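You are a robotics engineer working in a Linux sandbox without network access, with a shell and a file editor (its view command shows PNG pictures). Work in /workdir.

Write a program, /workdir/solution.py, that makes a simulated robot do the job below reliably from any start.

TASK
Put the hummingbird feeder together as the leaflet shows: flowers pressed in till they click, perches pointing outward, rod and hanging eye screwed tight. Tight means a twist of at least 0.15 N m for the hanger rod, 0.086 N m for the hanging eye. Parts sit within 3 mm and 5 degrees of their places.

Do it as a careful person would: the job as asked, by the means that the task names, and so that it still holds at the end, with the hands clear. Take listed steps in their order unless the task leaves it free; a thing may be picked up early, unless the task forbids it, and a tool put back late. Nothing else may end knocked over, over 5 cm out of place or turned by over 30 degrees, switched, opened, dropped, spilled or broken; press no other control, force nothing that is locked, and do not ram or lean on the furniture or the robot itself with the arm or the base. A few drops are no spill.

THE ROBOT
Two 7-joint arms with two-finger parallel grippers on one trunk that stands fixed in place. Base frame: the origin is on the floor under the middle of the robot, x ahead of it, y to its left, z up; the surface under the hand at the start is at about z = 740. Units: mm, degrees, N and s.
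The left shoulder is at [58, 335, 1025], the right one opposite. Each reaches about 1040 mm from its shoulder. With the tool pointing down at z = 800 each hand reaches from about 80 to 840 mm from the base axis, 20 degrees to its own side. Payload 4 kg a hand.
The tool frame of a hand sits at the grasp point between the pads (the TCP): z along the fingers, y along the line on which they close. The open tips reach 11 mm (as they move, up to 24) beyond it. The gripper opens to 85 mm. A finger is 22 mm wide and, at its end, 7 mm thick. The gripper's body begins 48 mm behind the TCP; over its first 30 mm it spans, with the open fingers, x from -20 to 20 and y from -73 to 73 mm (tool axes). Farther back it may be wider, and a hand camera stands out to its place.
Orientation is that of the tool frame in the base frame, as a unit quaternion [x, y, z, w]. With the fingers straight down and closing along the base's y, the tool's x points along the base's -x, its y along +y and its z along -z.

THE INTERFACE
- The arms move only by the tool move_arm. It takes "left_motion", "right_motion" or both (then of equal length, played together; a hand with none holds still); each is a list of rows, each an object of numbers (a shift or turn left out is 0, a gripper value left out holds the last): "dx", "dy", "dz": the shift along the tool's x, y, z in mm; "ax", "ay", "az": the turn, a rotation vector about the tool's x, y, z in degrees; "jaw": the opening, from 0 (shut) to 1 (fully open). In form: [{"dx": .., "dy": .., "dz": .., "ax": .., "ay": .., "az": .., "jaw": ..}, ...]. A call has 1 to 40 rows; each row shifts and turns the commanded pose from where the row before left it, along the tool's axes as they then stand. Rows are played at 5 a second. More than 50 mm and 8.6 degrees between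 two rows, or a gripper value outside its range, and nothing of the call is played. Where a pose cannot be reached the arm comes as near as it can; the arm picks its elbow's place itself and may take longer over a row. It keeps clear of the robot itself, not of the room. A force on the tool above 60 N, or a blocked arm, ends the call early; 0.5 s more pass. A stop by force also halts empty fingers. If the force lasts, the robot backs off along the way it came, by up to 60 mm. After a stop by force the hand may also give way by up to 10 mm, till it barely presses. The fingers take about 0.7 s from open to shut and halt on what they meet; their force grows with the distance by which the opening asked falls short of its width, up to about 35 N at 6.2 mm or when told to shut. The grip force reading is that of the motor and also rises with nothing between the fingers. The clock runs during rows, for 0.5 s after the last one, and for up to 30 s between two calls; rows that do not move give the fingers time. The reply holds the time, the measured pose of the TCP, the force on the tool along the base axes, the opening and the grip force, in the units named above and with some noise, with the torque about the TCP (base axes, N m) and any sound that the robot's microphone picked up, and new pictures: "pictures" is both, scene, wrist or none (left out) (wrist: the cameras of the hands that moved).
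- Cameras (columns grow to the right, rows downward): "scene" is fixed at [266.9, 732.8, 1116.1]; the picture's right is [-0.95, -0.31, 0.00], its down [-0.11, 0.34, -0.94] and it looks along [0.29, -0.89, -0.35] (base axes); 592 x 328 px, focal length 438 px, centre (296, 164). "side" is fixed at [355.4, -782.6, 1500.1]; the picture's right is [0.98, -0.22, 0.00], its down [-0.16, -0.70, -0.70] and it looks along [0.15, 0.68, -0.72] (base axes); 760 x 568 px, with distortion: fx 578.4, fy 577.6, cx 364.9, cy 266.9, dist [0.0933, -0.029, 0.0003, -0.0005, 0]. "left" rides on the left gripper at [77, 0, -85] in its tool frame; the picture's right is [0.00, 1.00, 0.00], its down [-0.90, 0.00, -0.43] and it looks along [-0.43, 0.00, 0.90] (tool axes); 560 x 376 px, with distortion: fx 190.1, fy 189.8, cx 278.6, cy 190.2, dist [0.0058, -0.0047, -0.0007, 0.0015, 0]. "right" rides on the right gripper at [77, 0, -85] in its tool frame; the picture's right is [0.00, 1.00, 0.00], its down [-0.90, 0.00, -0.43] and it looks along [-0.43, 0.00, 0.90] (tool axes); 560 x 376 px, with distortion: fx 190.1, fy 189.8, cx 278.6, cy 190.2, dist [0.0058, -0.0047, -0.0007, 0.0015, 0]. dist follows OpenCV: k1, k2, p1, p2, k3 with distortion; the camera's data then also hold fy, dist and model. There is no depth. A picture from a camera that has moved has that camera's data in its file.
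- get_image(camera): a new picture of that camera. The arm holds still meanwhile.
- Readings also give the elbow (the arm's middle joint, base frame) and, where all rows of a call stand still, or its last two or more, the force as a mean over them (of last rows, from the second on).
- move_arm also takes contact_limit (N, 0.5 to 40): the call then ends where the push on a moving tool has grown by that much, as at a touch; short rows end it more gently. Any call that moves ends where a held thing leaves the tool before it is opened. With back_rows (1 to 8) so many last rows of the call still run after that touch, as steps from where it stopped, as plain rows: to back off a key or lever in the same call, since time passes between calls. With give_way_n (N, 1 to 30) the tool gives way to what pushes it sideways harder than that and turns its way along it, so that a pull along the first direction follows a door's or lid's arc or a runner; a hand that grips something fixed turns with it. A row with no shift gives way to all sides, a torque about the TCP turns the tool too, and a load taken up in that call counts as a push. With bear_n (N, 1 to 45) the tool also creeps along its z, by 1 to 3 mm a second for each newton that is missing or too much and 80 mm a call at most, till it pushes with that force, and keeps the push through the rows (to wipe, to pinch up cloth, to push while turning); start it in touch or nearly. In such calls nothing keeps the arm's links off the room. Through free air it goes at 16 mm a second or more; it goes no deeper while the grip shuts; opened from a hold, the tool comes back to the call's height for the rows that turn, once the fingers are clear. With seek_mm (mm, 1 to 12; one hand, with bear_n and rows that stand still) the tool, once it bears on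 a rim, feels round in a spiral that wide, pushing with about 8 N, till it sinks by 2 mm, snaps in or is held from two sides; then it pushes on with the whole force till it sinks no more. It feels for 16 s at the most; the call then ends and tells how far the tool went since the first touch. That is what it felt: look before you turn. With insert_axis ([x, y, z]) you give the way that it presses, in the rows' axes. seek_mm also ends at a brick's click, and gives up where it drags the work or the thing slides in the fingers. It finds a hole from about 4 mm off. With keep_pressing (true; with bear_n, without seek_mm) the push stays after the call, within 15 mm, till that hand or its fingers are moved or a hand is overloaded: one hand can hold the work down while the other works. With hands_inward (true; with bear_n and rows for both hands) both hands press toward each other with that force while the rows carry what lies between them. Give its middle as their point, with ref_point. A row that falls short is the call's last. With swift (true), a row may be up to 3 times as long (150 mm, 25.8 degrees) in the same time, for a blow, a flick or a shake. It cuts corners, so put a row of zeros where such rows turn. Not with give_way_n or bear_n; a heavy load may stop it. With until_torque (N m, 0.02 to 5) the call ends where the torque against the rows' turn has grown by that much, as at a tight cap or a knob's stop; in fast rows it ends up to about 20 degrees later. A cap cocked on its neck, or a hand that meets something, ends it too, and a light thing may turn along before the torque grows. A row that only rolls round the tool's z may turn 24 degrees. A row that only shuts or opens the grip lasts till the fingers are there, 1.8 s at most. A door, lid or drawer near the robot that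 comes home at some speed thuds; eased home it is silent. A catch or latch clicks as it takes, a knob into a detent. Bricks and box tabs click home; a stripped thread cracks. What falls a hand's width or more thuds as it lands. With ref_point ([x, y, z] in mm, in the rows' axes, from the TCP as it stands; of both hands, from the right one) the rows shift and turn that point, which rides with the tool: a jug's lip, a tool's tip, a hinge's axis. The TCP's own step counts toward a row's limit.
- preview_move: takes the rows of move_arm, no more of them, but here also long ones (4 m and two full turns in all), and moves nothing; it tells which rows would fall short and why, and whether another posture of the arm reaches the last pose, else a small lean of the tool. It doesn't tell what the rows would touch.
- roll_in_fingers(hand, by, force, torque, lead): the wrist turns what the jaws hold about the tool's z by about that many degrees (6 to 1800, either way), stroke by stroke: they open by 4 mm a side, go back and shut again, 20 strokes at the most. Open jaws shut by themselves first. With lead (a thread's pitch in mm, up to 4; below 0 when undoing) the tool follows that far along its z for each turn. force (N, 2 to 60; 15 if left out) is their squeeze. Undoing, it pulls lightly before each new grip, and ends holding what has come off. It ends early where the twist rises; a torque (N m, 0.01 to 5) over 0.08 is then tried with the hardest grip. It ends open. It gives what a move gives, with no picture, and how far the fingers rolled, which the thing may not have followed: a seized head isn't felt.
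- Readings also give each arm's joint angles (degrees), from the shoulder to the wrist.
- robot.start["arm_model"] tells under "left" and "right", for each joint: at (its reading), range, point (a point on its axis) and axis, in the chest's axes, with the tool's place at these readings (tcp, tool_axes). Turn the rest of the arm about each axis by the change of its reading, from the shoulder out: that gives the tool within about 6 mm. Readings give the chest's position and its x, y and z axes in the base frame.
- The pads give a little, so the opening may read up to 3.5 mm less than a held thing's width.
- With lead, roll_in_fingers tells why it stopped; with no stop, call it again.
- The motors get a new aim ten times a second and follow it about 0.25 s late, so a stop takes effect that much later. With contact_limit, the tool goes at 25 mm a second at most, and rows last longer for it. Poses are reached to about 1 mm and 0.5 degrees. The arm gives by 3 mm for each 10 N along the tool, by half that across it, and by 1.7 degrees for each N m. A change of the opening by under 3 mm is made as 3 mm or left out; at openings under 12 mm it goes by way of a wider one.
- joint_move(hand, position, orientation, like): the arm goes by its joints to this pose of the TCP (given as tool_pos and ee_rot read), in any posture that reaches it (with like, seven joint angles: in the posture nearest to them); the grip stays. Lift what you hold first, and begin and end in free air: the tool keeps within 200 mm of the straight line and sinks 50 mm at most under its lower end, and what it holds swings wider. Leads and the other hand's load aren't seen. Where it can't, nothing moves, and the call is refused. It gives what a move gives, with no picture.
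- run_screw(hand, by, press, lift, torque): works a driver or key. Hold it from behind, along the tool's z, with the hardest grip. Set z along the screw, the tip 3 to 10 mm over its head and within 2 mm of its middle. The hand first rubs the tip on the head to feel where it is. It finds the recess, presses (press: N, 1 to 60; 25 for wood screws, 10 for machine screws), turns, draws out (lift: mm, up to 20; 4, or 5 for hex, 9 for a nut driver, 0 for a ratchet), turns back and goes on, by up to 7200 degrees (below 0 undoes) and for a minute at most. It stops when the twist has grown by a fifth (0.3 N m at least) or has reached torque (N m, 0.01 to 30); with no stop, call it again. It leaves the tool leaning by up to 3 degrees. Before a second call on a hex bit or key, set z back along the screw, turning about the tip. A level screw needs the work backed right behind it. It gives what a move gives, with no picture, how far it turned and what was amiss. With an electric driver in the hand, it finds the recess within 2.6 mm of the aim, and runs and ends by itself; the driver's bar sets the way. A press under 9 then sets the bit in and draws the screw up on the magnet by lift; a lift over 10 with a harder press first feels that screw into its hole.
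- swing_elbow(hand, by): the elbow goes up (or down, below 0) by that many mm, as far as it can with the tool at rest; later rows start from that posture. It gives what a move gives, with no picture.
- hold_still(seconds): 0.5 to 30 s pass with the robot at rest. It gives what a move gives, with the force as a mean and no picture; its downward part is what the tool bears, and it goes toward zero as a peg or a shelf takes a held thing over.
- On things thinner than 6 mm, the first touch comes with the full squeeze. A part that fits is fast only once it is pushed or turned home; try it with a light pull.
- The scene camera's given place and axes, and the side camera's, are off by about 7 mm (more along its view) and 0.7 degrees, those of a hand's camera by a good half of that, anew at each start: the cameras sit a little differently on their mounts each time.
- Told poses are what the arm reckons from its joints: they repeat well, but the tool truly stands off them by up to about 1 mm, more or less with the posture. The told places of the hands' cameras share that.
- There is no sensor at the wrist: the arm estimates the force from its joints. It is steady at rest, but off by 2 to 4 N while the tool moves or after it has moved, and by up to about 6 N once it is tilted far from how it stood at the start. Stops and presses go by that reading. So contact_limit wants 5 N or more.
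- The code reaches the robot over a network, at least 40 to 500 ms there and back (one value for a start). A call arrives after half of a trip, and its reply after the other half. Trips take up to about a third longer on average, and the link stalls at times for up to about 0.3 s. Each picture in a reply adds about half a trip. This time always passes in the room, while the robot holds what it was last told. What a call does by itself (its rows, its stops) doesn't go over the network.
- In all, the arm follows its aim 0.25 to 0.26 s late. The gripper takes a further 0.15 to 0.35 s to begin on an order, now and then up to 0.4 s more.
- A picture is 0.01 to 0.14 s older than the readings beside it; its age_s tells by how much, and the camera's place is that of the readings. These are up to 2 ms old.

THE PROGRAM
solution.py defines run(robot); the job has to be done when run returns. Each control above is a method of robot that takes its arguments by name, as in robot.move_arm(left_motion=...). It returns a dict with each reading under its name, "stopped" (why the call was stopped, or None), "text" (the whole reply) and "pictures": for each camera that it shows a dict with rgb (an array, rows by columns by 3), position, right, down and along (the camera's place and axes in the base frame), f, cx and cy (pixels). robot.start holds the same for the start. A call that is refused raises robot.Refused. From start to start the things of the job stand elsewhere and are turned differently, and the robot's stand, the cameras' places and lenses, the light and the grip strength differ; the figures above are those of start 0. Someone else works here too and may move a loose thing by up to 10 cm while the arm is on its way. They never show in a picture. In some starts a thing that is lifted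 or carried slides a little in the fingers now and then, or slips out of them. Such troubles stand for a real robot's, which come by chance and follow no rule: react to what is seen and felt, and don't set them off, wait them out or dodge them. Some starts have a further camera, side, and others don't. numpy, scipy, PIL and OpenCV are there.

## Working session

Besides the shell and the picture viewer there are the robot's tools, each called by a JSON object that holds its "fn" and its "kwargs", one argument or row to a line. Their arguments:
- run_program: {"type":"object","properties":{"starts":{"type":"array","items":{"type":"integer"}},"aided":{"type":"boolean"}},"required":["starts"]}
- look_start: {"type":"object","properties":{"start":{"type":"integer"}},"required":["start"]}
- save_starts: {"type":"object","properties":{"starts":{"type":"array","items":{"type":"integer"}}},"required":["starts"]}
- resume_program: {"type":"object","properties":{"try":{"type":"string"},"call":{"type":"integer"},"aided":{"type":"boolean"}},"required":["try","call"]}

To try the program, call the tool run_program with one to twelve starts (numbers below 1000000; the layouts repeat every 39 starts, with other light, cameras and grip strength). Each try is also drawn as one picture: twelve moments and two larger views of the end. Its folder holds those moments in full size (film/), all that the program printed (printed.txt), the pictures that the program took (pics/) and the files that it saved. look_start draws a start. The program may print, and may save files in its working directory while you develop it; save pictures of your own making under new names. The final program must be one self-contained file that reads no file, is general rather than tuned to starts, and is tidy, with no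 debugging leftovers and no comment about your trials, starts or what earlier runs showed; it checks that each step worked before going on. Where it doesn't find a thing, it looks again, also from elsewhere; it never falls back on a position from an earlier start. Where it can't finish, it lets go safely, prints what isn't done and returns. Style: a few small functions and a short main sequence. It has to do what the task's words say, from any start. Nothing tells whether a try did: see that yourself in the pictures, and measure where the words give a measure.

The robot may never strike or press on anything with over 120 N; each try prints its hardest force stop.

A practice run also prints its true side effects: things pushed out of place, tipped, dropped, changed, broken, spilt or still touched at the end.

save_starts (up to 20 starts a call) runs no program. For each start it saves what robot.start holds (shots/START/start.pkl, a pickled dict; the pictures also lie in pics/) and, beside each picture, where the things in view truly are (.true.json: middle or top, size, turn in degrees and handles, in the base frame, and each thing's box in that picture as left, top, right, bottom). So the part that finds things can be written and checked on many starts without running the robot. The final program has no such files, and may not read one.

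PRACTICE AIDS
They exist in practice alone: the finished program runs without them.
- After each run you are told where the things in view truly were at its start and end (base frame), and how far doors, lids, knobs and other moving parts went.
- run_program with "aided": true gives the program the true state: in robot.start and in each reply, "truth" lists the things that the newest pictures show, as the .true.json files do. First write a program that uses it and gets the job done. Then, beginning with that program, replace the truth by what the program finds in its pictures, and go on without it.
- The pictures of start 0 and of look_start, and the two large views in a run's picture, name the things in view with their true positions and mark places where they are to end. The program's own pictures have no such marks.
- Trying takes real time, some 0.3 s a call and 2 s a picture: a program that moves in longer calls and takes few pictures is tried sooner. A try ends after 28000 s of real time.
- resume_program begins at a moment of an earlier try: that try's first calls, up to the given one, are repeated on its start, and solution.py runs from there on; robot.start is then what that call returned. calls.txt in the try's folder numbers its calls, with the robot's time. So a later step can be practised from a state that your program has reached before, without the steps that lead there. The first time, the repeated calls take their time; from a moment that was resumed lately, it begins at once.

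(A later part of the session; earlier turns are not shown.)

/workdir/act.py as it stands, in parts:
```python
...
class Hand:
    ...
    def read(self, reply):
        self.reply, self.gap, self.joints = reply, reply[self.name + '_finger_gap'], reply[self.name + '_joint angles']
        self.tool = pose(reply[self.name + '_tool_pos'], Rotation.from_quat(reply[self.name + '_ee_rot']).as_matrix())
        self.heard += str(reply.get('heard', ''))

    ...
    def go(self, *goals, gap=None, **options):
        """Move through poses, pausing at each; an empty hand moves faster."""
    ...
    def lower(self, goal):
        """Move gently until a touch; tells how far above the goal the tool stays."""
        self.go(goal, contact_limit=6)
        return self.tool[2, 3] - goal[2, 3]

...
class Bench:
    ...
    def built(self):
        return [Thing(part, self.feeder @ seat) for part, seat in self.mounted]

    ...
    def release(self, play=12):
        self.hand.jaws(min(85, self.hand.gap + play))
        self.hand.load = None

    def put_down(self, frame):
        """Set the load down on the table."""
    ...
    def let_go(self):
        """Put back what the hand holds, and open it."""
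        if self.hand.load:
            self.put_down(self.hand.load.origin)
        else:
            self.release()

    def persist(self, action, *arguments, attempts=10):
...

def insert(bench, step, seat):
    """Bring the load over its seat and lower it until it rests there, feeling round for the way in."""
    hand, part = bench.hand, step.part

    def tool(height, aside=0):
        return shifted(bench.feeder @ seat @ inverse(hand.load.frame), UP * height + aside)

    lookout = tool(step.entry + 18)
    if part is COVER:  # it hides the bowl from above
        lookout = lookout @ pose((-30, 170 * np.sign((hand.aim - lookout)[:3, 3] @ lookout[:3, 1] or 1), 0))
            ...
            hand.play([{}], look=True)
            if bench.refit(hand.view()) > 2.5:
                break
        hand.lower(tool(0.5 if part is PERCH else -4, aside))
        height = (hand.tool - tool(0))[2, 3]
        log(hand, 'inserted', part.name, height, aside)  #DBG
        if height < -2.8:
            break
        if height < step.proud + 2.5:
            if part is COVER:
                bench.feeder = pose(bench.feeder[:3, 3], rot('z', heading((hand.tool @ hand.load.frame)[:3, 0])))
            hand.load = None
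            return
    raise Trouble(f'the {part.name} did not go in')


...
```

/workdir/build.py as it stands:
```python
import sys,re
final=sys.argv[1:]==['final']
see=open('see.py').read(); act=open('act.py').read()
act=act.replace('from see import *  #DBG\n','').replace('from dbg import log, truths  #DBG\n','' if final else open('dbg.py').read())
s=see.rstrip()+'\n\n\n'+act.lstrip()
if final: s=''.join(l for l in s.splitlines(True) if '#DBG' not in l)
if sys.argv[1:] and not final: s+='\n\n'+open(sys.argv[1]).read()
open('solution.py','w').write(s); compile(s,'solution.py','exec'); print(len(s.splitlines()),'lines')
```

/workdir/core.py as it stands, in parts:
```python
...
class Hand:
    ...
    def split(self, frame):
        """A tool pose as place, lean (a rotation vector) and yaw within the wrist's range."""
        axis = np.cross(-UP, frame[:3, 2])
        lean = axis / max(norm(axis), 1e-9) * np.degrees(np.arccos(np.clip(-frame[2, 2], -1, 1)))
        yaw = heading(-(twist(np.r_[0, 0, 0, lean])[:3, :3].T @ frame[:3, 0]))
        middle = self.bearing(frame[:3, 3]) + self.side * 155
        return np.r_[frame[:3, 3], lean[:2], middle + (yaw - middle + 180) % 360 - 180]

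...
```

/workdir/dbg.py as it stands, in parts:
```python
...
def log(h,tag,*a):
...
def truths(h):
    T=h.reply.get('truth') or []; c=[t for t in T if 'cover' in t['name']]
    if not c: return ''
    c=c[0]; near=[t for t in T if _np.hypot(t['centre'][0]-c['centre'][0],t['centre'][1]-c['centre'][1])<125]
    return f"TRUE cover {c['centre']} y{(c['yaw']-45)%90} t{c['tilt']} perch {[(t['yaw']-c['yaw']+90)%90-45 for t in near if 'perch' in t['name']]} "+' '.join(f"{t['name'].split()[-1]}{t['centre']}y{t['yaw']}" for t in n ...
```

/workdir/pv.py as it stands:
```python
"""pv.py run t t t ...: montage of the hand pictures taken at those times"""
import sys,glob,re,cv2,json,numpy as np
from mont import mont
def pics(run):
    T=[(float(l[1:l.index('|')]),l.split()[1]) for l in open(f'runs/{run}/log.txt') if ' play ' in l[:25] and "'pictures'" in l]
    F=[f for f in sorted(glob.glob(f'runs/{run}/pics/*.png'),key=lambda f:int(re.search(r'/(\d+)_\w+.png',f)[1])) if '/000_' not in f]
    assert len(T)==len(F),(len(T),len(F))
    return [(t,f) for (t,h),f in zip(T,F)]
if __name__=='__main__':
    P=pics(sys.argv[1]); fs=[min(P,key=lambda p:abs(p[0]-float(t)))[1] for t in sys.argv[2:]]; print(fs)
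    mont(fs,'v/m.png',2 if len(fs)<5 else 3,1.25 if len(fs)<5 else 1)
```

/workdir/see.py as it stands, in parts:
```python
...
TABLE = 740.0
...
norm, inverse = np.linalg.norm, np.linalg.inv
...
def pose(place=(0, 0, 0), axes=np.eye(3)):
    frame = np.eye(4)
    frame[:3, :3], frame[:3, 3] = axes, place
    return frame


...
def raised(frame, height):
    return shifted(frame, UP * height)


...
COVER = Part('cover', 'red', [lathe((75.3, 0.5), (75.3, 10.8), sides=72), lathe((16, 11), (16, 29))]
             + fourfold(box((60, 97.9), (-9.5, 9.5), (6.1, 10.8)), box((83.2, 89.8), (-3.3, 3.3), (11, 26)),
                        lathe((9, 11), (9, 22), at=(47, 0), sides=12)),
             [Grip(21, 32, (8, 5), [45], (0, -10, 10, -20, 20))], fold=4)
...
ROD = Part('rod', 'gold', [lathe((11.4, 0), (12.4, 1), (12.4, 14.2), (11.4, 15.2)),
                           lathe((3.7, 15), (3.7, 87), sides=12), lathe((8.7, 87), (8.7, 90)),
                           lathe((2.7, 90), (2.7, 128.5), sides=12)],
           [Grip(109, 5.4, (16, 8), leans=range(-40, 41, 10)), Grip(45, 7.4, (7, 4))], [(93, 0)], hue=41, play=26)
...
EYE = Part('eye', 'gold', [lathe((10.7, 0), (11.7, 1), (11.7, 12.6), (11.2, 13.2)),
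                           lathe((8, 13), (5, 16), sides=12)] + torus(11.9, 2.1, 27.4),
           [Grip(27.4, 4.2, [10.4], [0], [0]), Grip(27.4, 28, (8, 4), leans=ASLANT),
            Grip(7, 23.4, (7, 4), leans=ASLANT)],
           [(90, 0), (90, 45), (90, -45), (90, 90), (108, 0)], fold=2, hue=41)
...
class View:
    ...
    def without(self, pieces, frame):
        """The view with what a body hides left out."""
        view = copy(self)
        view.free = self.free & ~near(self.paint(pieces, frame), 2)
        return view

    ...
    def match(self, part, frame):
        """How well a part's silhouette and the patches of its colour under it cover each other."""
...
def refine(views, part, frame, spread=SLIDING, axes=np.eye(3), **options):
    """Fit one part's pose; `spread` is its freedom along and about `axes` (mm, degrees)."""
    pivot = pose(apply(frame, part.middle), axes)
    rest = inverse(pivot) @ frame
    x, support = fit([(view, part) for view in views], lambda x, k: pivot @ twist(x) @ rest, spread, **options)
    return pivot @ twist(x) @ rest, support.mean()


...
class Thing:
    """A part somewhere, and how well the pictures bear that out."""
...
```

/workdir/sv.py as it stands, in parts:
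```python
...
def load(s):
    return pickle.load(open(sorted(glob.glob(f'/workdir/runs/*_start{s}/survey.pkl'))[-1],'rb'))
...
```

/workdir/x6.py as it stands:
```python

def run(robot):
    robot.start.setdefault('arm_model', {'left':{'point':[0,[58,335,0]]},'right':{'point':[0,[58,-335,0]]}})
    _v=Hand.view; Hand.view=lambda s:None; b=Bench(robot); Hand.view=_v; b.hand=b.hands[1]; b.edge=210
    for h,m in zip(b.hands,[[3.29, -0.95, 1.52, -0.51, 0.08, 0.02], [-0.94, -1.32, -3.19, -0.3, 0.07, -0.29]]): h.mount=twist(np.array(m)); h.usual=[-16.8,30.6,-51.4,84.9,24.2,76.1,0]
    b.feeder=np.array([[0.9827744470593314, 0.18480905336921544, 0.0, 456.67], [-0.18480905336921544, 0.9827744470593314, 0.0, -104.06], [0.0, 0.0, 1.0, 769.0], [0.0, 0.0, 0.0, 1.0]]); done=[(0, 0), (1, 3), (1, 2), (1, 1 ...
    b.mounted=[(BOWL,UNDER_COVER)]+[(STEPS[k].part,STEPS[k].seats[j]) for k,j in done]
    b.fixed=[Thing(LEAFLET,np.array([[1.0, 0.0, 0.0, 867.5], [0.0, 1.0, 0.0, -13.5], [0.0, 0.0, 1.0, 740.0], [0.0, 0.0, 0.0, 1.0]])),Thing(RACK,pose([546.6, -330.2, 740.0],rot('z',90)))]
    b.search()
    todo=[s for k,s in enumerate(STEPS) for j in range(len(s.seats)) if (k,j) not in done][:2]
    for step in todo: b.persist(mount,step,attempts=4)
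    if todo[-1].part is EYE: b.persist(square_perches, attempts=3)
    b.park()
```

View /workdir/runs/037_start206/film.png

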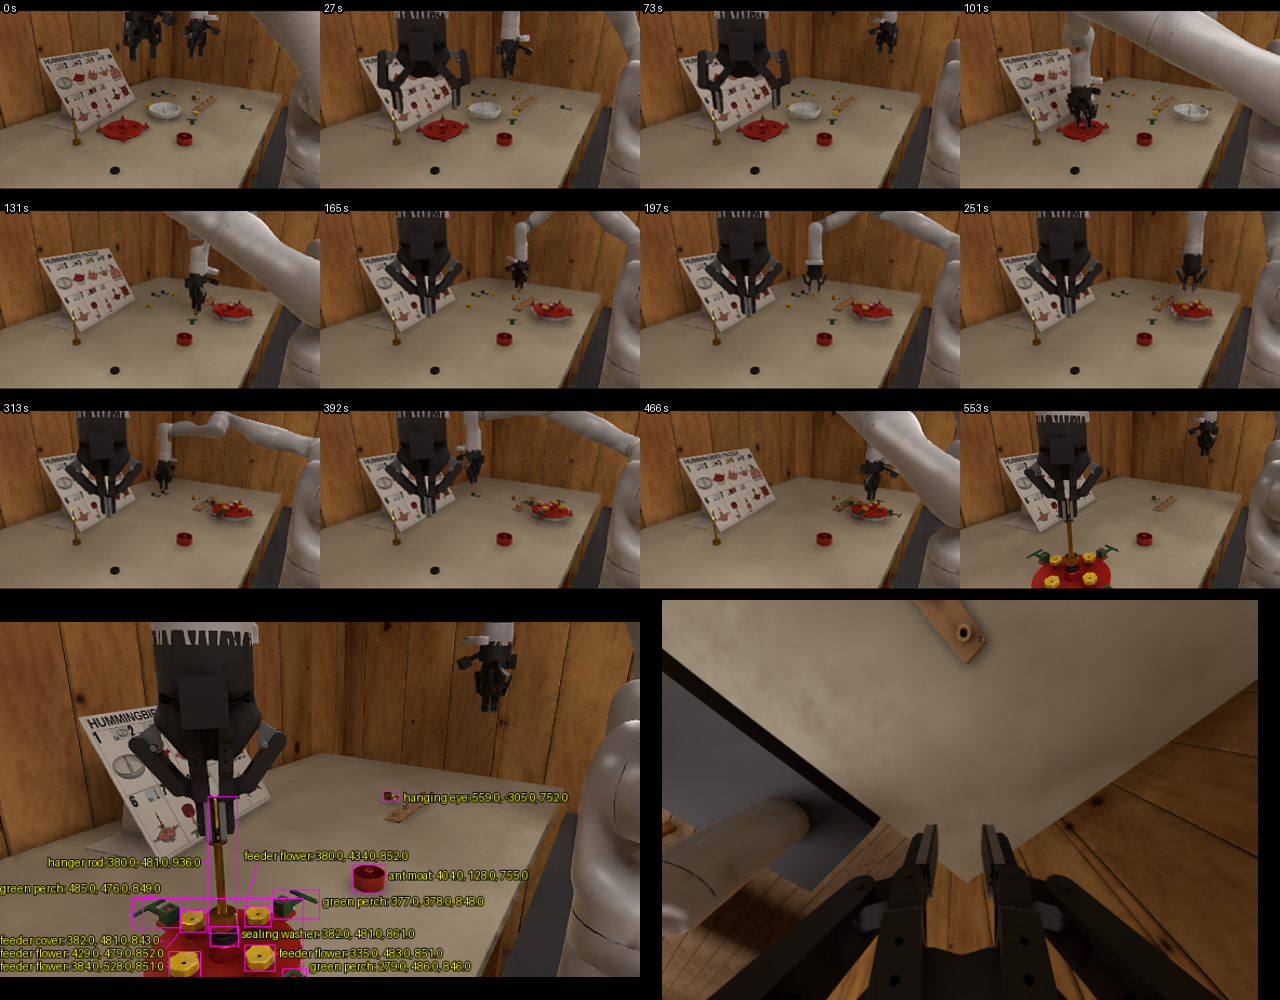

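View /workdir/runs/037_start209/film.png

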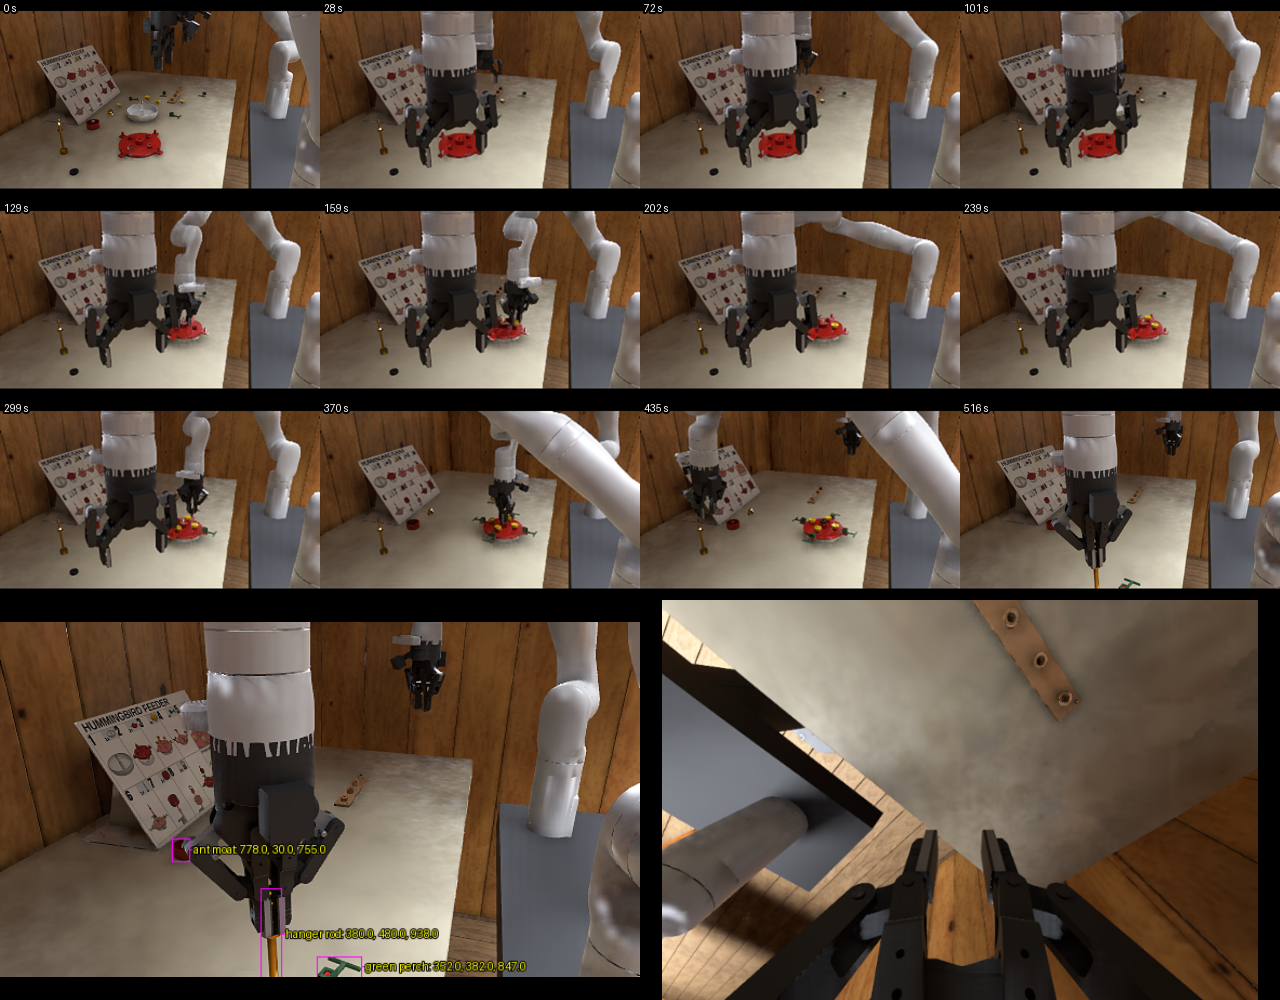

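```bash
cd /workdir && tail -45 runs/037_start206/calls.txt | cut -c1-200; echo; tail -40 runs/037_start209/calls.txt | cut -c1-200; ls runs/037_start206/pics | tail -12; cat mkres.py
```

```text
187 468.1 s move_arm
188 469.4 s move_arm
189 473.6 s move_arm
190 475.4 s move_arm
191 477.7 s move_arm
192 480.4 s move_arm
193 481.9 s move_arm
194 490.3 s move_arm
195 491.8 s move_arm
196 493.0 s move_arm
197 494.7 s move_arm
198 496.1 s move_arm
199 497.7 s move_arm
200 499.0 s move_arm
201 500.6 s move_arm
202 501.9 s move_arm
203 503.6 s move_arm
204 504.9 s move_arm
205 506.6 s move_arm
206 507.8 s move_arm
207 509.5 s move_arm
208 510.8 s move_arm
209 512.5 s move_arm
210 513.8 s move_arm
211 515.5 s move_arm
212 516.8 s move_arm
213 518.5 s move_arm
214 519.7 s move_arm
215 521.3 s move_arm
216 522.6 s move_arm
217 524.4 s move_arm
218 525.8 s move_arm
219 527.5 s move_arm
220 528.8 s move_arm
221 537.2 s move_arm
222 538.5 s move_arm
223 539.9 s move_arm
224 541.2 s move_arm
225 542.6 s move_arm
226 543.9 s move_arm
227 545.3 s move_arm
228 546.6 s move_arm
229 548.0 s move_arm
230 549.3 s move_arm
231 552.8 s move_arm

206 456.1 s move_arm
207 457.5 s move_arm
208 462.5 s move_arm
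209 463.9 s move_arm
210 465.0 s move_arm
211 466.6 s move_arm
212 467.8 s move_arm
213 469.3 s move_arm
214 470.4 s move_arm
215 471.9 s move_arm
216 473.1 s move_arm
217 474.6 s move_arm
218 475.8 s move_arm
219 477.4 s move_arm
220 478.6 s move_arm
221 480.1 s move_arm
222 481.3 s move_arm
223 482.8 s move_arm
224 484.0 s move_arm
225 485.6 s move_arm
226 486.8 s move_arm
227 488.4 s move_arm
228 489.6 s move_arm
229 491.2 s move_arm
230 492.4 s move_arm
231 494.0 s move_arm
232 495.0 s move_arm
233 496.6 s move_arm
234 497.8 s move_arm
235 502.8 s move_arm
236 503.9 s move_arm
237 505.1 s move_arm
238 506.2 s move_arm
239 507.4 s move_arm
240 508.6 s move_arm
241 509.7 s move_arm
242 510.9 s move_arm
243 512.0 s move_arm
244 513.1 s move_arm
245 516.0 s move_arm
209_left.json
209_left.png
211_left.json
211_left.png
215_left.json
215_left.png
226_left.json
226_left.png
227_left.json
227_left.png
231_left.json
231_left.png
"""mkres.py RUN T: harness x6.py that goes on from time T of a run, and the call number"""
from t20 import *
import sys
run,t=sys.argv[1],float(sys.argv[2])
L=[l for l in open(f'runs/{run}/log.txt') if l.startswith('[') and '|' in l[:10] and float(l[1:l.index('|')])<=t]
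F,K=state(run,t); done=[(k,j) for th in K for k in (0,1,2) for j,s in enumerate(STEPS[k].seats) if th.part is STEPS[k].part and norm((F@s-th.frame)[:3,3])<1]
done+=[(k,0) for k in (3,4,5,6) if any(f'inserted {STEPS[k].part.name}' in l for l in L)]
if done[-1][0]>2: done=[(k,j) for k in range(done[-1][0]+1) for j in range(len(STEPS[k].seats))]
m=re.search(r'rack\[(.*?)\] y(\S+)',[l for l in L if ' notice ' in l][-1]); M=mounts(run)
hand=[l for l in L if ' play ' in l[:25]][-1].split()[1]
open('x6.py','w').write(f'''
def run(robot):
    robot.start.setdefault('arm_model', {{'left':{{'point':[0,[58,335,0]]}},'right':{{'point':[0,[58,-335,0]]}}}})
    _v=Hand.view; Hand.view=lambda s:None; b=Bench(robot); Hand.view=_v; b.hand=b.hands[{int(hand=='r')}]; b.edge=210
    for h,m in zip(b.hands,{[untwist(M[h]).round(3).tolist() for h in 'lr']}): h.mount=twist(np.array(m)); h.usual=[-16.8,30.6,-51.4,84.9,24.2,76.1,0]
    b.feeder=np.array({F.tolist()}); done={done}
    b.mounted=[(BOWL,UNDER_COVER)]+[(STEPS[k].part,STEPS[k].seats[j]) for k,j in done]
    b.fixed=[Thing(LEAFLET,np.array({K[-1].frame.tolist()})),Thing(RACK,pose({list(map(float,m[1].split()))},rot('z',{m[2]})))]
    b.search()
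    todo=[s for k,s in enumerate(STEPS) for j in range(len(s.seats)) if (k,j) not in done][:{sys.argv[3] if len(sys.argv)>3 else 1}]
    for step in todo: b.persist(mount,step,attempts=4)
    if todo[-1].part is EYE: b.persist(square_perches, attempts=3)
    b.park()
''')
print(done,hand,[l.strip() for l in open(f'runs/{run}/calls.txt') if re.match(r' *\d+ [\d.]+ s',l) and float(l.split()[1])<=t+.05][-2:])
```

```bash
cd /workdir && cp solution.py v/final_v8.py && ls runs/037_start206/pics | tail -24 | grep png; cat runs/037_start206/pics/194_left.json 2>/dev/null | head -40; sed -n 196,210p runs/037_start209/calls.txt; grep -h "inserted rod" runs/0[23]*/log.txt | awk '{print $5, $6,$7,$8,$9}' | sort -n | tr '\n' ';'
```

```text
188_right.png
197_left.png
198_left.png
202_left.png
205_left.png
208_left.png
209_left.png
211_left.png
215_left.png
226_left.png
227_left.png
231_left.png
196 434.6 s move_arm
197 438.1 s move_arm
198 440.8 s move_arm
199 441.9 s move_arm
200 445.0 s move_arm
201 446.4 s move_arm
202 447.6 s move_arm
203 449.4 s move_arm
204 450.9 s move_arm
205 453.6 s move_arm
206 456.1 s move_arm
207 457.5 s move_arm
208 462.5 s move_arm
209 463.9 s move_arm
210 465.0 s move_arm
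4.90 [-2.2 0. 0. ];4.90 [0. 0. 0.] ;5.40 [-1.1 -1.91 0. ];5.50 [-1.1 -1.91 0. ];5.50 [-1.1 -1.91 0. ];5.60 [2.2 0. 0. ];5.70 [ 1.1 -1.91 0.;5.70 [0. 0. 0.] ;5.70 [0. 0. 0.] ;5.70 [0. 0. 0.] ;5.70 [2.2 0. 0. ];5.80 [0. 0. 0.] ;5.80 [0. 0. 0.] ;5.90 [-1.1 -1.91 0. ];5.90 [0. 0. 0.] ;5.90 [0. 0. 0.] ;5.90 [0. 0. 0.] ;5.90 [0. 0. 0.] ;5.90 [0. 0. 0.] ;5.90 [0. 0. 0.] ;5.90 [0. 0. 0.] ;5.90 [0. 0. 0.] ;6.00 [0. 0. 0.] ;6.10 [-1.1 -1.91 0. ];6.10 [0. 0. 0.] ;6.10 [0. 0. 0.] ;6.10 [0. 0. 0.] ;6.10 [0. 0. 0.] ;6.10 [0. 0. 0.] ;6.20 [0. 0. 0.] ;6.20 [0. 0. 0.] ;6.20 [0. 0. 0.] ;6.20 [0. 0. 0.] ;6.20 [0. 0. 0.] ;6.20 [0. 0. 0.] ;6.20 [0. 0. 0.] ;6.20 [0. 0. 0.] ;6.20 [2.2 0. 0. ];6.30 [0. 0. 0.] ;6.30 [0. 0. 0.] ;6.30 [0. 0. 0.] ;6.30 [0. 0. 0.] ;6.30 [1.1 1.91 0. ];6.40 [0. 0. 0.] ;6.40 [0. 0. 0.] ;6.80 [2.2 0. 0. ];7.20 [0. 0. 0.] ;7.50 [0. 0. 0.] ;8.00 [0. 0. 0.] ;8.10 [0. 0. 0.] ;8.10 [2.2 0. 0. ];8.20 [0. 0. 0.] ;8.20 [0. 0. 0.] ;8.40 [0. 0. 0.] ;8.50 [0. 0. 0.] ;8.50 [3.64 2.1 0. ];8.60 [-1.1 -1.91 0. ];8.60 [0. 0. 0.] ;8.70 [-2.2 0. 0. ];8.70 [2.2 0. 0. ];8.80 [ 1.1 -1.91 0.;8.80 [1.1 1.91 0. ];9.00 [-1.1 1.91 0. ];9.30 [-1.1 1.91 0. ];9.40 [2.2 0. 0. ];9.50 [0. 0. 0.] ;9.50 [1.1 1.91 0. ];9.80 [-1.1 1.91 0. ];9.80 [-2.2 0. 0. ];9.80 [-2.2 0. 0. ];9.90 [-1.1 1.91 0. ];9.90 [0. 0. 0.] ;9.90 [0. 0. 0.] ;10.00 [-1.1 -1.91 0. ];10.00 [-2.2 0. 0. ];10.00 [-2.2 0. 0. ];10.00 [0. 0. 0.] ;10.00 [2.2 0. 0. ];10.10 [-1.1 1.91 0. ];10.10 [-1.1 1.91 0. ];10.10 [0. 0. 0.] ;10.10 [1.1 1.91 0. ];10.10 [1.1 1.91 0. ];10.20 [1.1 1.91 0. ];10.20 [1.1 1.91 0. ];10.20 [1.1 1.91 0. ];10.20 [2.2 0. 0. ];10.20 [2.2 0. 0. ];10.30 [-1.1 1.91 0. ];10.30 [0. 0. 0.] ;10.30 [2.2 0. 0. ];10.30 [2.2 0. 0. ];10.40 [-2.2 0. 0. ];10.40 [0. 0. 0.] ;10.40 [0. 0. 0.] ;10.40 [1.1 1.91 0. ];10.40 [2.2 0. 0. ];10.50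 [-1.1 1.91 0. ];10.50 [-2.2 0. 0. ];10.50 [0. 0. 0.] ;10.50 [0. 0. 0.] ;10.60 [2.2 0. 0. ];10.70 [0. 0. 0.] ;10.70 [0. 0. 0.] ;12.60 [0. 0. 0.] ;
```

```bash
cd /workdir && grep -h "held rod" -A4 runs/036_start50/log.txt runs/036_start140/log.txt | cut -c1-300; for p in cover flower perch washer rod moat eye; do echo -n "$p: "; grep -h "inserted $p" runs/0[23]*/log.txt | awk '{printf "%d\n", ($5>0?$5+0.5:$5-0.5)}' | sort -n | uniq -c | awk '{printf "%s:%s ", $2,$1}'; echo; done
```

```text
[439.6|647] l held rod 0.39 0.40 0.36 0.65 [-0.93 -0.   -0.39 -0.   -0.06 -0.  ] [ 335.49 -177.49  899.45] 0.34
[441.2|649] l play 3 {'swift': False} [ 0.31  0.16  0.   -0.02 -0.33  0.23] p=[ 335.4 -177.   936.7] roll=291 gap=5.4 F=[1.3, 0.7, 0.8] Tz=0.24 q7=-110.1   TRUTH [([335.0, -177.0, 883.0], 50.0, 0)]
[442.7|652] l play 3 {'contact_limit': 6, 'swift': False} [  0.38   1.13 -10.1   -0.21   0.09  -0.14] p=[ 336.2 -177.6  929.8] roll=291 gap=5.4 F=[1.6, 1.6, 0.9] Tz=-0.16 q7=-110.7  stopped in row 2 (left hand): the force on the tool changed by as much as was asked; the commanded pose now li TRUTH [
[442.7|652] l inserted rod 6.10 [0. 0. 0.]
[444.0|654] l play 3 {'bear_n': 8} [-0.15  0.13  0.1  -0.15  0.06 -0.  ] p=[ 336.2 -177.8  929.7] roll=291 gap=5.4 F=[0.7, 2.5, 6.8] Tz=-0.15 q7=-110.7   TRUE cover [336.0, -177.0, 783.0] y79.0 t0 perch [1.0, 0.0, 0.0, 0.0] rod[336.0, -177.0, 876.0]y50.0
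--
[368.9|538] l held rod 0.34 0.35 0.79 0.66 [-1.22 -0.    0.   -0.   -0.2  -0.  ] [538.72  40.72 899.05] 0.26
[370.3|540] l play 3 {'swift': False} [ 0.9  -0.91 -0.1  -0.09 -0.04  0.27] p=[537.9  41.6 937.5] roll=293 gap=5.5 F=[0.5, 2.1, -0.1] Tz=0.05 q7=-119.3   TRUTH [([538.0, 41.0, 884.0], 24.0, 1)]
[371.5|542] l play 3 {'contact_limit': 6, 'swift': False} [  0.43  -0.38 -14.1   -0.1   -0.2    0.36] p=[538.4  41.1 934.5] roll=292 gap=5.5 F=[0.3, 0.7, -0.6] Tz=-0.02 q7=-119.2  stopped in row 1 (left hand): the force on the tool changed by as much as was asked; the commanded pose now li TRUTH [([
[371.5|542] l inserted rod 10.10 [0. 0. 0.]
[373.0|544] l play 5 {'swift': False} [ 0.72 -0.08  0.1   0.26  0.26 -0.21] p=[540.9  41.3 937.3] roll=293 gap=5.5 F=[0.3, 1.3, -0.6] Tz=-0.19 q7=-119.6   TRUTH [([540.0, 41.0, 884.0], 25.0, 1)]
cover: -1:13 0:51 1:1 2:7 24:1 25:2 37:1 
flower: -1:1 0:7 1:118 2:102 3:19 4:23 5:12 6:18 7:3 8:16 9:7 10:14 11:2 12:2 16:12 
perch: 0:115 1:106 2:6 3:1 
washer: -1:14 0:30 1:2 2:9 3:7 4:4 5:7 6:2 12:1 13:1 16:9 17:23 18:16 19:2 20:1 
rod: 5:3 6:42 7:2 8:7 9:11 10:32 11:7 13:1 
moat: -3:1 -2:1 -1:2 0:40 1:3 2:7 37:3 39:5 
eye: 2:2 3:40 4:4 5:7 9:25 10:1 
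```

```bash
cd /workdir && cat > solution.py <<'E'
def show(r):
    print(r['clock'], r['left_tool_pos'], r['left_ee_rot'], r['left_force'], r['left_finger_gap'], r.get('heard'), r['stopped'],
          [(t['name'], t['centre'], t['yaw'], t['tilt']) for t in r.get('truth') or [] if t['name'].split()[-1] in ('rod', 'bowl', 'washer', 'cover')])
def run(robot):
    show(robot.start); print(robot.start['text'][-600:])
    show(robot.move_arm(left_motion=[{}], pictures='both'))
    show(robot.move_arm(left_motion=[{}]*3, bear_n=8, pictures='both'))
    show(robot.move_arm(left_motion=[{'dz':-6},{}], pictures='both'))
    show(robot.move_arm(left_motion=[{'dz':-6},{},{},{}], pictures='both'))
E
```

```text
(no output)
```

{"fn": "resume_program", "kwargs": {
  "try": "037_start206",
  "call": 196,
  "aided": true
}}

```text
start 206: the program ran to its end; ended at 499 s after 4 calls; force stops 0; side effects: hf rod is still touched; picture: runs/038_start206/film.png
truly, at the start (base frame, mm): nectar bowl middle [591.0, -42.0, 778.0], turned -175.0 degrees; feeder cover middle [641.0, 173.0, 754.0], turned 178.0 degrees; green perch middle [308.0, -323.0, 748.0], turned -179.0 degrees; green perch middle [781.0, -252.0, 748.0], turned -174.0 degrees; green perch middle [762.0, -318.0, 748.0], turned 175.0 degrees; green perch middle [456.0, -42.0, 748.0], turned -63.0 degrees; sealing washer middle [489.0, 373.0, 744.0], turned -36.0 degrees; ant moat middle [404.0, 128.0, 755.0], turned 26.0 degrees; feeder flower middle [691.0, -302.0, 750.0], turned -148.0 degrees; feeder flower middle [701.0, -75.0, 750.0], turned 167.0 degrees; feeder flower middle [474.0, -115.0, 750.0], turned -51.0 degrees; feeder flower middle [606.0, -443.0, 750.0], turned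 -53.0 degrees; hanger rod middle [702.0, 335.0, 804.0], turned -79.0 degrees; hanging eye middle [559.0, -305.0, 752.0], turned -101.0 degrees
truly, at the end (base frame, mm): nectar bowl middle [344.0, -175.0, 784.0], turned 164.0 degrees; feeder cover middle [344.0, -175.0, 789.0], turned 129.0 degrees; green perch middle [447.0, -186.0, 794.0], turned -6.0 degrees; green perch middle [242.0, -165.0, 793.0], turned 174.0 degrees; green perch middle [333.0, -278.0, 793.0], turned -96.0 degrees; green perch middle [355.0, -73.0, 794.0], turned 84.0 degrees; sealing washer middle [344.0, -175.0, 808.0], turned -102.0 degrees; ant moat middle [404.0, 128.0, 755.0], turned 26.0 degrees; feeder flower middle [339.0, -222.0, 798.0], turned -150.0 degrees; feeder flower middle [298.0, -171.0, 798.0], turned -157.0 degrees; feeder flower middle [349.0, -129.0, 798.0], turned -45.0 degrees; feeder flower middle [391.0, -180.0, 798.0], turned 33.0 degrees; hanger rod middle [343.0, -176.0, 882.0], turned 99.0 degrees; hanging eye middle [559.0, -305.0, 752.0], turned -101.0 degrees
493.0 [344.5, -173.4, 932.2] [0.889, 0.457, 0.001, 0.0] [3.4, 2.4, -1.2] 5.1 None stopped in row 1 (left hand): the force on the tool changed by as much as was asked; the commanded pose now lies on the row's line, as far along as the tool got [('nectar bowl', [344.0, -174.0, 778.0], 164.0, 0), ('feeder cover', [344.0, -174.0, 784.0], 129.0, 0), ('sealing washer', [343.0, -174.0, 802.0], -102.0, 0), ('hanger rod', [343.0, -175.0, 877.0], 99.0, 0)]
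[380.4, -479.6, 991.7]
right_ee_rot: [0.921, 0.389, -0.002, -0.001]
right_force: [0.4, 0.2, 0.5]
right_torque: [-0.11, -0.03, 0.02]
right_finger_gap: 28.0
right_grip_force: 0.1
right_joint angles: [-24.2, 9.9, 1.2, 106.2, -0.1, 64.2, 71.2]
right_elbow: [123.9, -364.9, 1438.9]
left joints allow a turn about the tool's z of: [330.0, -90.0]
chest position: [-0.0, 0.2, 1024.8]
chest axes: [[1.0, 0.0, 0.0], [0.0, 1.0, 0.0], [0.0, 0.0, 1.0]]
stopped in row 1 (left hand): the force on the tool changed by as much as was asked; the commanded pose now lies on the row's line, as far along as the tool got
493.9 [344.3, -174.4, 932.5] [0.889, 0.457, 0.002, -0.002] [3.9, 2.9, -0.5] 5.1 None None [('nectar bowl', [344.0, -175.0, 779.0], 164.0, 0), ('feeder cover', [344.0, -175.0, 784.0], 129.0, 0), ('sealing washer', [343.0, -174.0, 802.0], -102.0, 0), ('hanger rod', [343.0, -175.0, 877.0], 99.0, 1)]
495.4 [344.5, -173.8, 932.3] [0.889, 0.457, 0.001, 0.0] [4.2, 4.2, 6.8] 5.1 None None [('nectar bowl', [344.0, -174.0, 778.0], 164.0, 0), ('feeder cover', [344.0, -175.0, 784.0], 129.0, 0), ('sealing washer', [343.0, -174.0, 802.0], -102.0, 0), ('hanger rod', [343.0, -175.0, 877.0], 99.0, 0)]
496.6 [343.5, -174.3, 932.6] [0.889, 0.457, 0.003, 0.0] [3.6, 1.5, -2.8] 5.1 None None [('nectar bowl', [343.0, -175.0, 779.0], 164.0, 0), ('feeder cover', [344.0, -175.0, 784.0], 129.0, 0), ('sealing washer', [343.0, -175.0, 802.0], -102.0, 0), ('hanger rod', [343.0, -175.0, 877.0], 99.0, 0)]
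498.3 [344.4, -174.6, 937.9] [0.889, 0.457, 0.001, 0.0] [1.3, 0.5, -3.8] 5.1 None None [('nectar bowl', [344.0, -175.0, 784.0], 164.0, 0), ('feeder cover', [344.0, -175.0, 789.0], 129.0, 0), ('sealing washer', [344.0, -175.0, 808.0], -102.0, 0), ('hanger rod', [343.0, -176.0, 882.0], 99.0, 0)]
```

{"fn": "resume_program", "kwargs": {
  "try": "037_start209",
  "call": 210,
  "aided": true
}}

```text
start 209: the program ran to its end; ended at 469 s after 4 calls; force stops 0; side effects: hf rod is still touched; picture: runs/039_start209/film.png
truly, at the start (base frame, mm): nectar bowl middle [624.0, -127.0, 778.0], turned -84.0 degrees; feeder cover middle [541.0, 99.0, 754.0], turned 116.0 degrees; green perch middle [484.0, -173.0, 748.0], turned 175.0 degrees; green perch middle [405.0, -482.0, 748.0], turned 77.0 degrees; green perch middle [615.0, -419.0, 748.0], turned 97.0 degrees; green perch middle [747.0, -304.0, 748.0], turned -152.0 degrees; sealing washer middle [672.0, 300.0, 744.0], turned -176.0 degrees; ant moat middle [778.0, 30.0, 755.0], turned 133.0 degrees; feeder flower middle [676.0, -326.0, 750.0], turned -155.0 degrees; feeder flower middle [606.0, -289.0, 750.0], turned -96.0 degrees; feeder flower middle [771.0, -190.0, 750.0], turned 49.0 degrees; feeder flower middle [489.0, -331.0, 750.0], turned 142.0 degrees; hanger rod middle [772.0, 221.0, 804.0], turned -58.0 degrees; hanging eye middle [769.0, -96.0, 752.0], turned -149.0 degrees
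truly, at the end (base frame, mm): nectar bowl middle [410.0, -13.0, 785.0], turned -55.0 degrees; feeder cover middle [409.0, -13.0, 790.0], turned 123.0 degrees; green perch middle [309.0, 7.0, 795.0], turned 168.0 degrees; green perch middle [430.0, 88.0, 795.0], turned 78.0 degrees; green perch middle [388.0, -114.0, 795.0], turned -102.0 degrees; green perch middle [510.0, -34.0, 795.0], turned -12.0 degrees; sealing washer middle [410.0, -13.0, 809.0], turned 143.0 degrees; ant moat middle [778.0, 30.0, 755.0], turned 133.0 degrees; feeder flower middle [400.0, -59.0, 799.0], turned 173.0 degrees; feeder flower middle [363.0, -4.0, 799.0], turned -48.0 degrees; feeder flower middle [419.0, 33.0, 799.0], turned 87.0 degrees; feeder flower middle [455.0, -22.0, 799.0], turned 177.0 degrees; hanger rod middle [410.0, -13.0, 883.0], turned 23.0 degrees; hanging eye middle [769.0, -96.0, 752.0], turned -149.0 degrees
465.0 [409.7, -15.4, 933.1] [0.827, 0.563, 0.002, 0.001] [-0.2, -0.4, 1.1] 5.2 None stopped in row 1 (left hand): the force on the tool changed by as much as was asked; the commanded pose now lies on the row's line, as far along as the tool got [('nectar bowl', [410.0, -14.0, 778.0], -55.0, 0), ('feeder cover', [409.0, -14.0, 784.0], 123.0, 0), ('sealing washer', [410.0, -14.0, 802.0], 143.0, 0), ('hanger rod', [410.0, -14.0, 877.0], 23.0, 0)]
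.2, -480.0, 990.0]
right_ee_rot: [0.922, 0.387, -0.002, -0.002]
right_force: [0.3, -1.3, 0.5]
right_torque: [0.15, -0.16, -0.02]
right_finger_gap: 28.4
right_grip_force: 0.1
right_joint angles: [-24.0, 10.0, 1.6, 106.4, -0.3, 63.9, 71.3]
right_elbow: [124.9, -364.8, 1438.9]
left joints allow a turn about the tool's z of: [340.0, -110.0]
chest position: [-0.0, -0.1, 1024.8]
chest axes: [[1.0, 0.0, 0.0], [0.0, 1.0, 0.0], [0.0, 0.0, 1.0]]
stopped in row 1 (left hand): the force on the tool changed by as much as was asked; the commanded pose now lies on the row's line, as far along as the tool got
465.7 [409.7, -15.3, 933.1] [0.827, 0.563, 0.002, 0.001] [-0.3, -0.1, 1.0] 5.2 None None [('nectar bowl', [410.0, -14.0, 778.0], -55.0, 0), ('feeder cover', [409.0, -14.0, 784.0], 123.0, 0), ('sealing washer', [410.0, -14.0, 802.0], 143.0, 0), ('hanger rod', [410.0, -14.0, 877.0], 23.0, 0)]
467.0 [410.0, -15.5, 932.9] [0.827, 0.563, 0.002, 0.001] [-0.3, -0.9, 7.6] 5.2 None None [('nectar bowl', [410.0, -14.0, 778.0], -55.0, 0), ('feeder cover', [409.0, -14.0, 784.0], 123.0, 0), ('sealing washer', [410.0, -14.0, 802.0], 143.0, 0), ('hanger rod', [410.0, -14.0, 876.0], 23.0, 0)]
468.0 [409.5, -14.1, 933.6] [0.827, 0.563, 0.003, -0.001] [-0.2, 0.8, -2.6] 5.2 None None [('nectar bowl', [409.0, -13.0, 779.0], -55.0, 0), ('feeder cover', [409.0, -13.0, 784.0], 123.0, 0), ('sealing washer', [409.0, -12.0, 803.0], 143.0, 0), ('hanger rod', [409.0, -13.0, 877.0], 23.0, 0)]
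469.4 [409.6, -14.1, 939.7] [0.827, 0.563, 0.003, -0.001] [-1.6, 0.2, -4.2] 5.2 None None [('nectar bowl', [410.0, -13.0, 785.0], -55.0, 0), ('feeder cover', [409.0, -13.0, 790.0], 123.0, 0), ('sealing washer', [410.0, -13.0, 809.0], 143.0, 0), ('hanger rod', [410.0, -13.0, 883.0], 23.0, 0)]
```

```bash
cd /workdir && cat > t35.py <<'E'
import re,glob,numpy as np,collections
D=collections.defaultdict(list)
for f in sorted(glob.glob('runs/0[123]*/log.txt')):
    L=open(f).read().splitlines()
    for k,l in enumerate(L):
        m=re.match(r'\S+ \w held (\w+) .*\] \[([^\]]*)\] (\S+)$',l)
        if not m: continue
        p=[x for x in L[k-3:k] if ' play ' in x and 'TRUTH [(' in x]
        if not p: continue
        T=eval(p[-1].split('TRUTH ')[1]); mid=np.array(list(map(float,m[2].split())))
        t=min(T,key=lambda t:np.linalg.norm(t[0]-mid))
        D[m[1]].append((*(t[0]-mid),t[2],f.split('/')[1]))
for p,v in D.items():
    a=np.array([x[:4] for x in v],float); print(p,len(v),'dz pct',np.percentile(a[:,2],[0,2,10,50,90,98,100]).round(1),'dxy',np.percentile(np.hypot(a[:,0],a[:,1]),[50,90,98,100]).round(1),'tilt',np.percentile(a[:,3],[50,90,98,100]))
    print('   ',[(x[4],*np.round(x[:4],1).tolist()) for x in v if x[2]<np.median(a[:,2])-1.4][:14])
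E
python t35.py; cat runs/037_start20[679]/printed.txt | cut -c1-80 | grep -v stopped; grep -h "TROUBLE" runs/0[23]*/log.txt | grep "did not go in" | awk '{print $5}' | sort | uniq -c
```

```text
cover 53 dz pct [-0.9 -0.5 -0.3  0.2  0.8  1.   1.1] dxy [0.7 1.9 2.5 3.3] tilt [0. 0. 0. 1.]
    []
flower 199 dz pct [-3.7 -1.9 -0.7  0.   0.6  1.1  2.1] dxy [0.7 1.4 1.9 5.2] tilt [ 1.  2.  4. 50.]
    [('025_start21', -0.7, -0.6, -1.9, 0.0), ('025_start31', -4.7, -2.1, -1.8, 50.0), ('025_start32', -0.1, 0.6, -1.5, 1.0), ('027_start69', 0.3, 0.3, -3.4, 0.0), ('027_start69', 0.1, 0.7, -3.7, 1.0), ('028_start18', -0.9, -0.4, -2.1, 1.0), ('028_start37', -0.2, -0.1, -1.5, 0.0), ('028_start37', -0.1, -0.1, -3.6, 0.0)]
perch 168 dz pct [-4.2 -2.5 -0.8 -0.2  0.3  0.8  1.6] dxy [16.1 16.9 17.4 17.9] tilt [0. 1. 4. 5.]
    [('027_start74', 16.0, -2.3, -2.3, 3.0), ('027_start74', 2.4, 16.1, -2.4, 4.0), ('027_start76', 15.6, -2.2, -3.2, 4.0), ('028_start33', 13.4, -2.1, -2.5, 5.0), ('028_start36', -2.8, 14.7, -3.2, 4.0), ('028_start72', 10.4, 11.2, -4.2, 4.0), ('032_start49', -14.4, 7.2, -1.7, 2.0)]
washer 42 dz pct [-0.9 -0.9 -0.3  0.2  0.8  1.   1.3] dxy [0.8 1.4 2.1 2.1] tilt [1. 2. 2. 2.]
    []
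rod 39 dz pct [-2.5 -1.5 -0.2  0.2  0.9  1.3  1.6] dxy [0.8 1.6 2.  2. ] tilt [0. 0. 1. 1.]
    [('025_start38', -0.3, 0.0, -1.2, 0.0), ('027_start57', -1.1, -0.5, -2.5, 0.0)]
moat 40 dz pct [-1.3 -1.2 -0.8 -0.2  0.4  2.3  3.7] dxy [0.9 1.8 2.  2. ] tilt [0. 0. 1. 1.]
    []
eye 39 dz pct [-0.5 -0.4 -0.1  0.4  0.7  1.1  1.2] dxy [0.8 1.5 2.6 2.7] tilt [0.   1.   3.24 4.  ]
    []
Trying again: the perch did not go in.
Trying again: the rod did not go in.
Trying again: the eye did not go in.
The feeder is put together.
Trying again: the fingers missed the bowl.
Trying again: the washer did not go in.
Trying again: a part slipped out of the fingers.
Trying again: the rod did not go in.
      3 flower
      1 moat
      2 washer
```

```bash
cd /workdir && cat t20.py; cat t24.py; ls runs/036_start50/pics | wc -l; ls runs/036_start50/pics | tail -4; cat runs/036_start50/pics/$(ls runs/036_start50/pics | grep json | tail -1) | head -c 900
```

```text
from rv import *
from rv import _f
import time
C={'26':('025_start26',(429.4,431.7,433.5),None,(503,-88,749),FLOWER),
'26b':('025_start26',(463.6,465.8,467.7),None,(509,-89,749),FLOWER),
'26c':('025_start26',(451.2,454),None,(509,-89,749),FLOWER),
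'28':('025_start28',(519.1,522.1),None,(653,-67,745),PERCH),
'28b':('025_start28',(530.2,532.8,535.4,538.1,543.4,546,549.7,552.3,555.1,557.9,563.4,566),None,(653,-67,745),PERCH),
'18':('025_start18',(290.3,292.9,295.3,298.3,301.2,304),None,(568,345,750),FLOWER),
'23':('025_start23',(400.2,402.9),None,(208,223,750),FLOWER),
'23b':('025_start23',(409.9,412.4,415,417.7,420.9,423.5),None,(208,223,750),FLOWER),
}
def state(run,t):
    """feeder and mounted things at time t from the log"""
    L=[l for l in open(f'runs/{run}/log.txt') if l.startswith('[') and '|' in l[:10] and float(l[1:l.index('|')])<=t]
    m=re.search(r'\] \S+ \[\s*(\S+)\s+(\S+)\s*\] (\S+)',[l for l in L if ' refit ' in l][-1].split('refit')[1])
    F=pose((float(m[1]),float(m[2]),769),rot('z',float(m[3])))
    K=[Thing(BOWL,F@UNDER_COVER),Thing(COVER,F)]; last=None
    for l in L:
        if ' plan cost' in l and 'seat' in l: last=np.array(re.search(r'-> \[(.*?)\]',l)[1].split(),float)
        for tag,k in ((' pressed ',1),(' perch [',2)):
            if tag in l[:30]:
                s=min(STEPS[k].seats,key=lambda s:norm((F@s)[:3,3]-last)); K.append(Thing(STEPS[k].part,F@s))
    m=re.search(r'leaflet\[(.*?)\] y(\S+)',[l for l in L if ' notice ' in l][-1])
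    return F,K+[Thing(LEAFLET,pose(np.array(m[1].split(),float),rot('z',float(m[2]))))]
if __name__=='__main__':
  import sys
  rows=[]
  for name in sys.argv[1:] or C:
    run,ts,_,at,part=C[name]; at=np.array(at,float)
    V=views(run,*ts); F,K=state(run,ts[-1]); t=time.time()
    T=gather(V,[p for p in LOOSE if p.colour==part.colour],K); T=[th for th in T if norm(th.middle-at)<60]
    print(name,round(time.time()-t,1),F[:2,3],_f(T),[th.middle for th in T])
    V=sorted((v for v in V if v.sample(v.free,at)),key=lambda v:v.range(pose(at)))[:4]
    im=overlay(V,T,at,r=50,k=3) if V else np.zeros((300,300,3),np.uint8); rows.append(np.pad(im,((0,0),(0,1200-im.shape[1]),(0,0))))
  rows+=[rows[0]*0]*(len(rows)%2)
  cv2.imwrite('v/m.png',np.hstack([np.vstack(rows[:len(rows)//2]),np.vstack(rows[len(rows)//2:])]))
from t20 import *
from rv import _f
import sys
run=sys.argv[1]; at=np.array(eval(sys.argv[2]),float); colour=sys.argv[3]; ts=list(map(float,sys.argv[4:]))
V=[v for v in views(run,*ts) if v.sample(v.free,at)]
try: F,K=state(run,ts[-1])
except Exception: K=[]
top=[];bot=[]
T=[t for t in gather(V,[p for p in LOOSE if p.colour==colour],K) if norm(t.middle-at)<60]; print(_f(T))
for v in V:
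    print([_f(t) for t in detect(v,V,colour,LOOSE,K) if norm(t.middle-at)<60])
    top.append(overlay([v],T,at,r=65,k=3)); w=copy(v); w.rgb=v.rgb.copy(); w.rgb[v.patches(colour)>0]=(1.5,0,1.5); bot.append(overlay([w],[],at,r=65,k=3))
cv2.imwrite('v/m.png',np.vstack([np.hstack(top),np.hstack(bot)]))
246
428_left.json
428_left.png
429_left.json
429_left.png
{"position": [397.2, -142.8, 1053.2], "right": [0.4645, -0.8856, 0.0033], "down": [-0.7983, -0.4171, 0.4344], "along": [-0.3834, -0.2045, -0.9007], "f": 190.1, "cx": 278.6, "cy": 190.2, "fy": 189.8, "dist": [0.0058, -0.0047, -0.0007, 0.0015, 0], "model": "radial", "age_s": 0.119}
```

```bash
cd /workdir && cat rv.py && python - <<'E'
s=open('act.py').read()
s=s.replace('''        """Put back what the hand holds, and open it."""
        if self.hand.load:
            self.put_down(self.hand.load.origin)
        else:
            self.release()
''','''        """Put back what the hand holds, or failing that set it down where it is, and open the hand."""
        hand = self.hand
        if not hand.load:
            return self.release()
        try:
            self.put_down(hand.load.origin)
        except Trouble:
            if hand.load:
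                hand.go(raised(hand.aim, TABLE - hand.aim[2, 3]), contact_limit=12)
                self.release()
            raise
''')
s=s.replace('''def insert(bench, step, seat):
''','''def caught(bench):
    """Pull lightly on the load; tells whether the feeder came along, as it does once a thread has caught."""
    hand, low = bench.hand, bench.hand.aim
    hand.go(raised(low, 16), look=True)
    above = bench.built()[2:] + [Thing(hand.load.part, hand.tool @ hand.load.frame)]
    view = hand.view().without([piece for thing in above for piece in thing.pieces], pose())
    rise = (refine([view], COVER, raised(bench.feeder, 8), (3, 3, 15, 0, 0, 3))[0] - bench.feeder)[2, 3]
    log(hand, 'caught', rise, truths(hand))  #DBG
    if rise > 8:
        hand.lower(raised(low, -2))
    return rise > 8


def insert(bench, step, seat):
''')
s=s.replace("        if height < step.proud + 2.5:\n","        if height < step.proud + 2.5 or part in (ROD, EYE) and caught(bench):\n")
open('act.py','w').write(s)
E
python build.py
```

```text
"""views of a run by time"""
from act import *
import json,re
from pv import pics
np.set_printoptions(precision=2,suppress=True,linewidth=170)
from dbg import _f
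def mounts(run):
    return {l.split()[1]:twist(np.array(re.search(r'mount \[(.*)\]',l)[1].split(),float)) for l in open(f'runs/{run}/log.txt') if ' mount [' in l}
def views(run,*ts):
    P=pics(run); M=mounts(run); out=[]; L=[l for l in open(f'runs/{run}/log.txt') if ' play ' in l[:25] and "'pictures'" in l]
    for t in ts:
        k=min(range(len(P)),key=lambda k:abs(P[k][0]-t)); f=P[k][1]
        p=json.load(open(f[:-4]+'.json')); p['rgb']=cv2.imread(f)[...,::-1]
        out.append(View(p,M[f.split('_')[-1][0]],float(re.search(r'gap=(\S+)',L[k])[1])))
    return out
def overlay(V,things,at=None,r=60,k=3.5):
    ims=[]
    for v in V:
        im=np.uint8(np.clip(v.rgb[...,::-1]*150,0,255)); im=cv2.resize(im,None,fx=k,fy=k,interpolation=cv2.INTER_CUBIC)
        for th in things:
            for p in outline(v,th.part.pieces,th.frame)[1]: cv2.circle(im,(int((p[0]+.5)*k),int((p[1]+.5)*k)),1,(255,255,0),-1)
        R=int(r*k); im=np.pad(im,((R,R),(R,R),(0,0))); p=np.int32(np.clip(v.project(at if at is not None else things[0].middle),0,(559,375))*k)
        ims.append(im[p[1]:p[1]+2*R,p[0]:p[0]+2*R])
    return np.hstack(ims)
def feeder(x,y,yaw,flowers):
    F=pose((x,y,769),rot('z',yaw))
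    return F,[Thing(BOWL,F@UNDER_COVER),Thing(COVER,F)]+[Thing(FLOWER,F@s) for s in STEPS[1].seats if any(norm((F@s)[:2,3]-f)<10 for f in flowers)]
1554 lines
```

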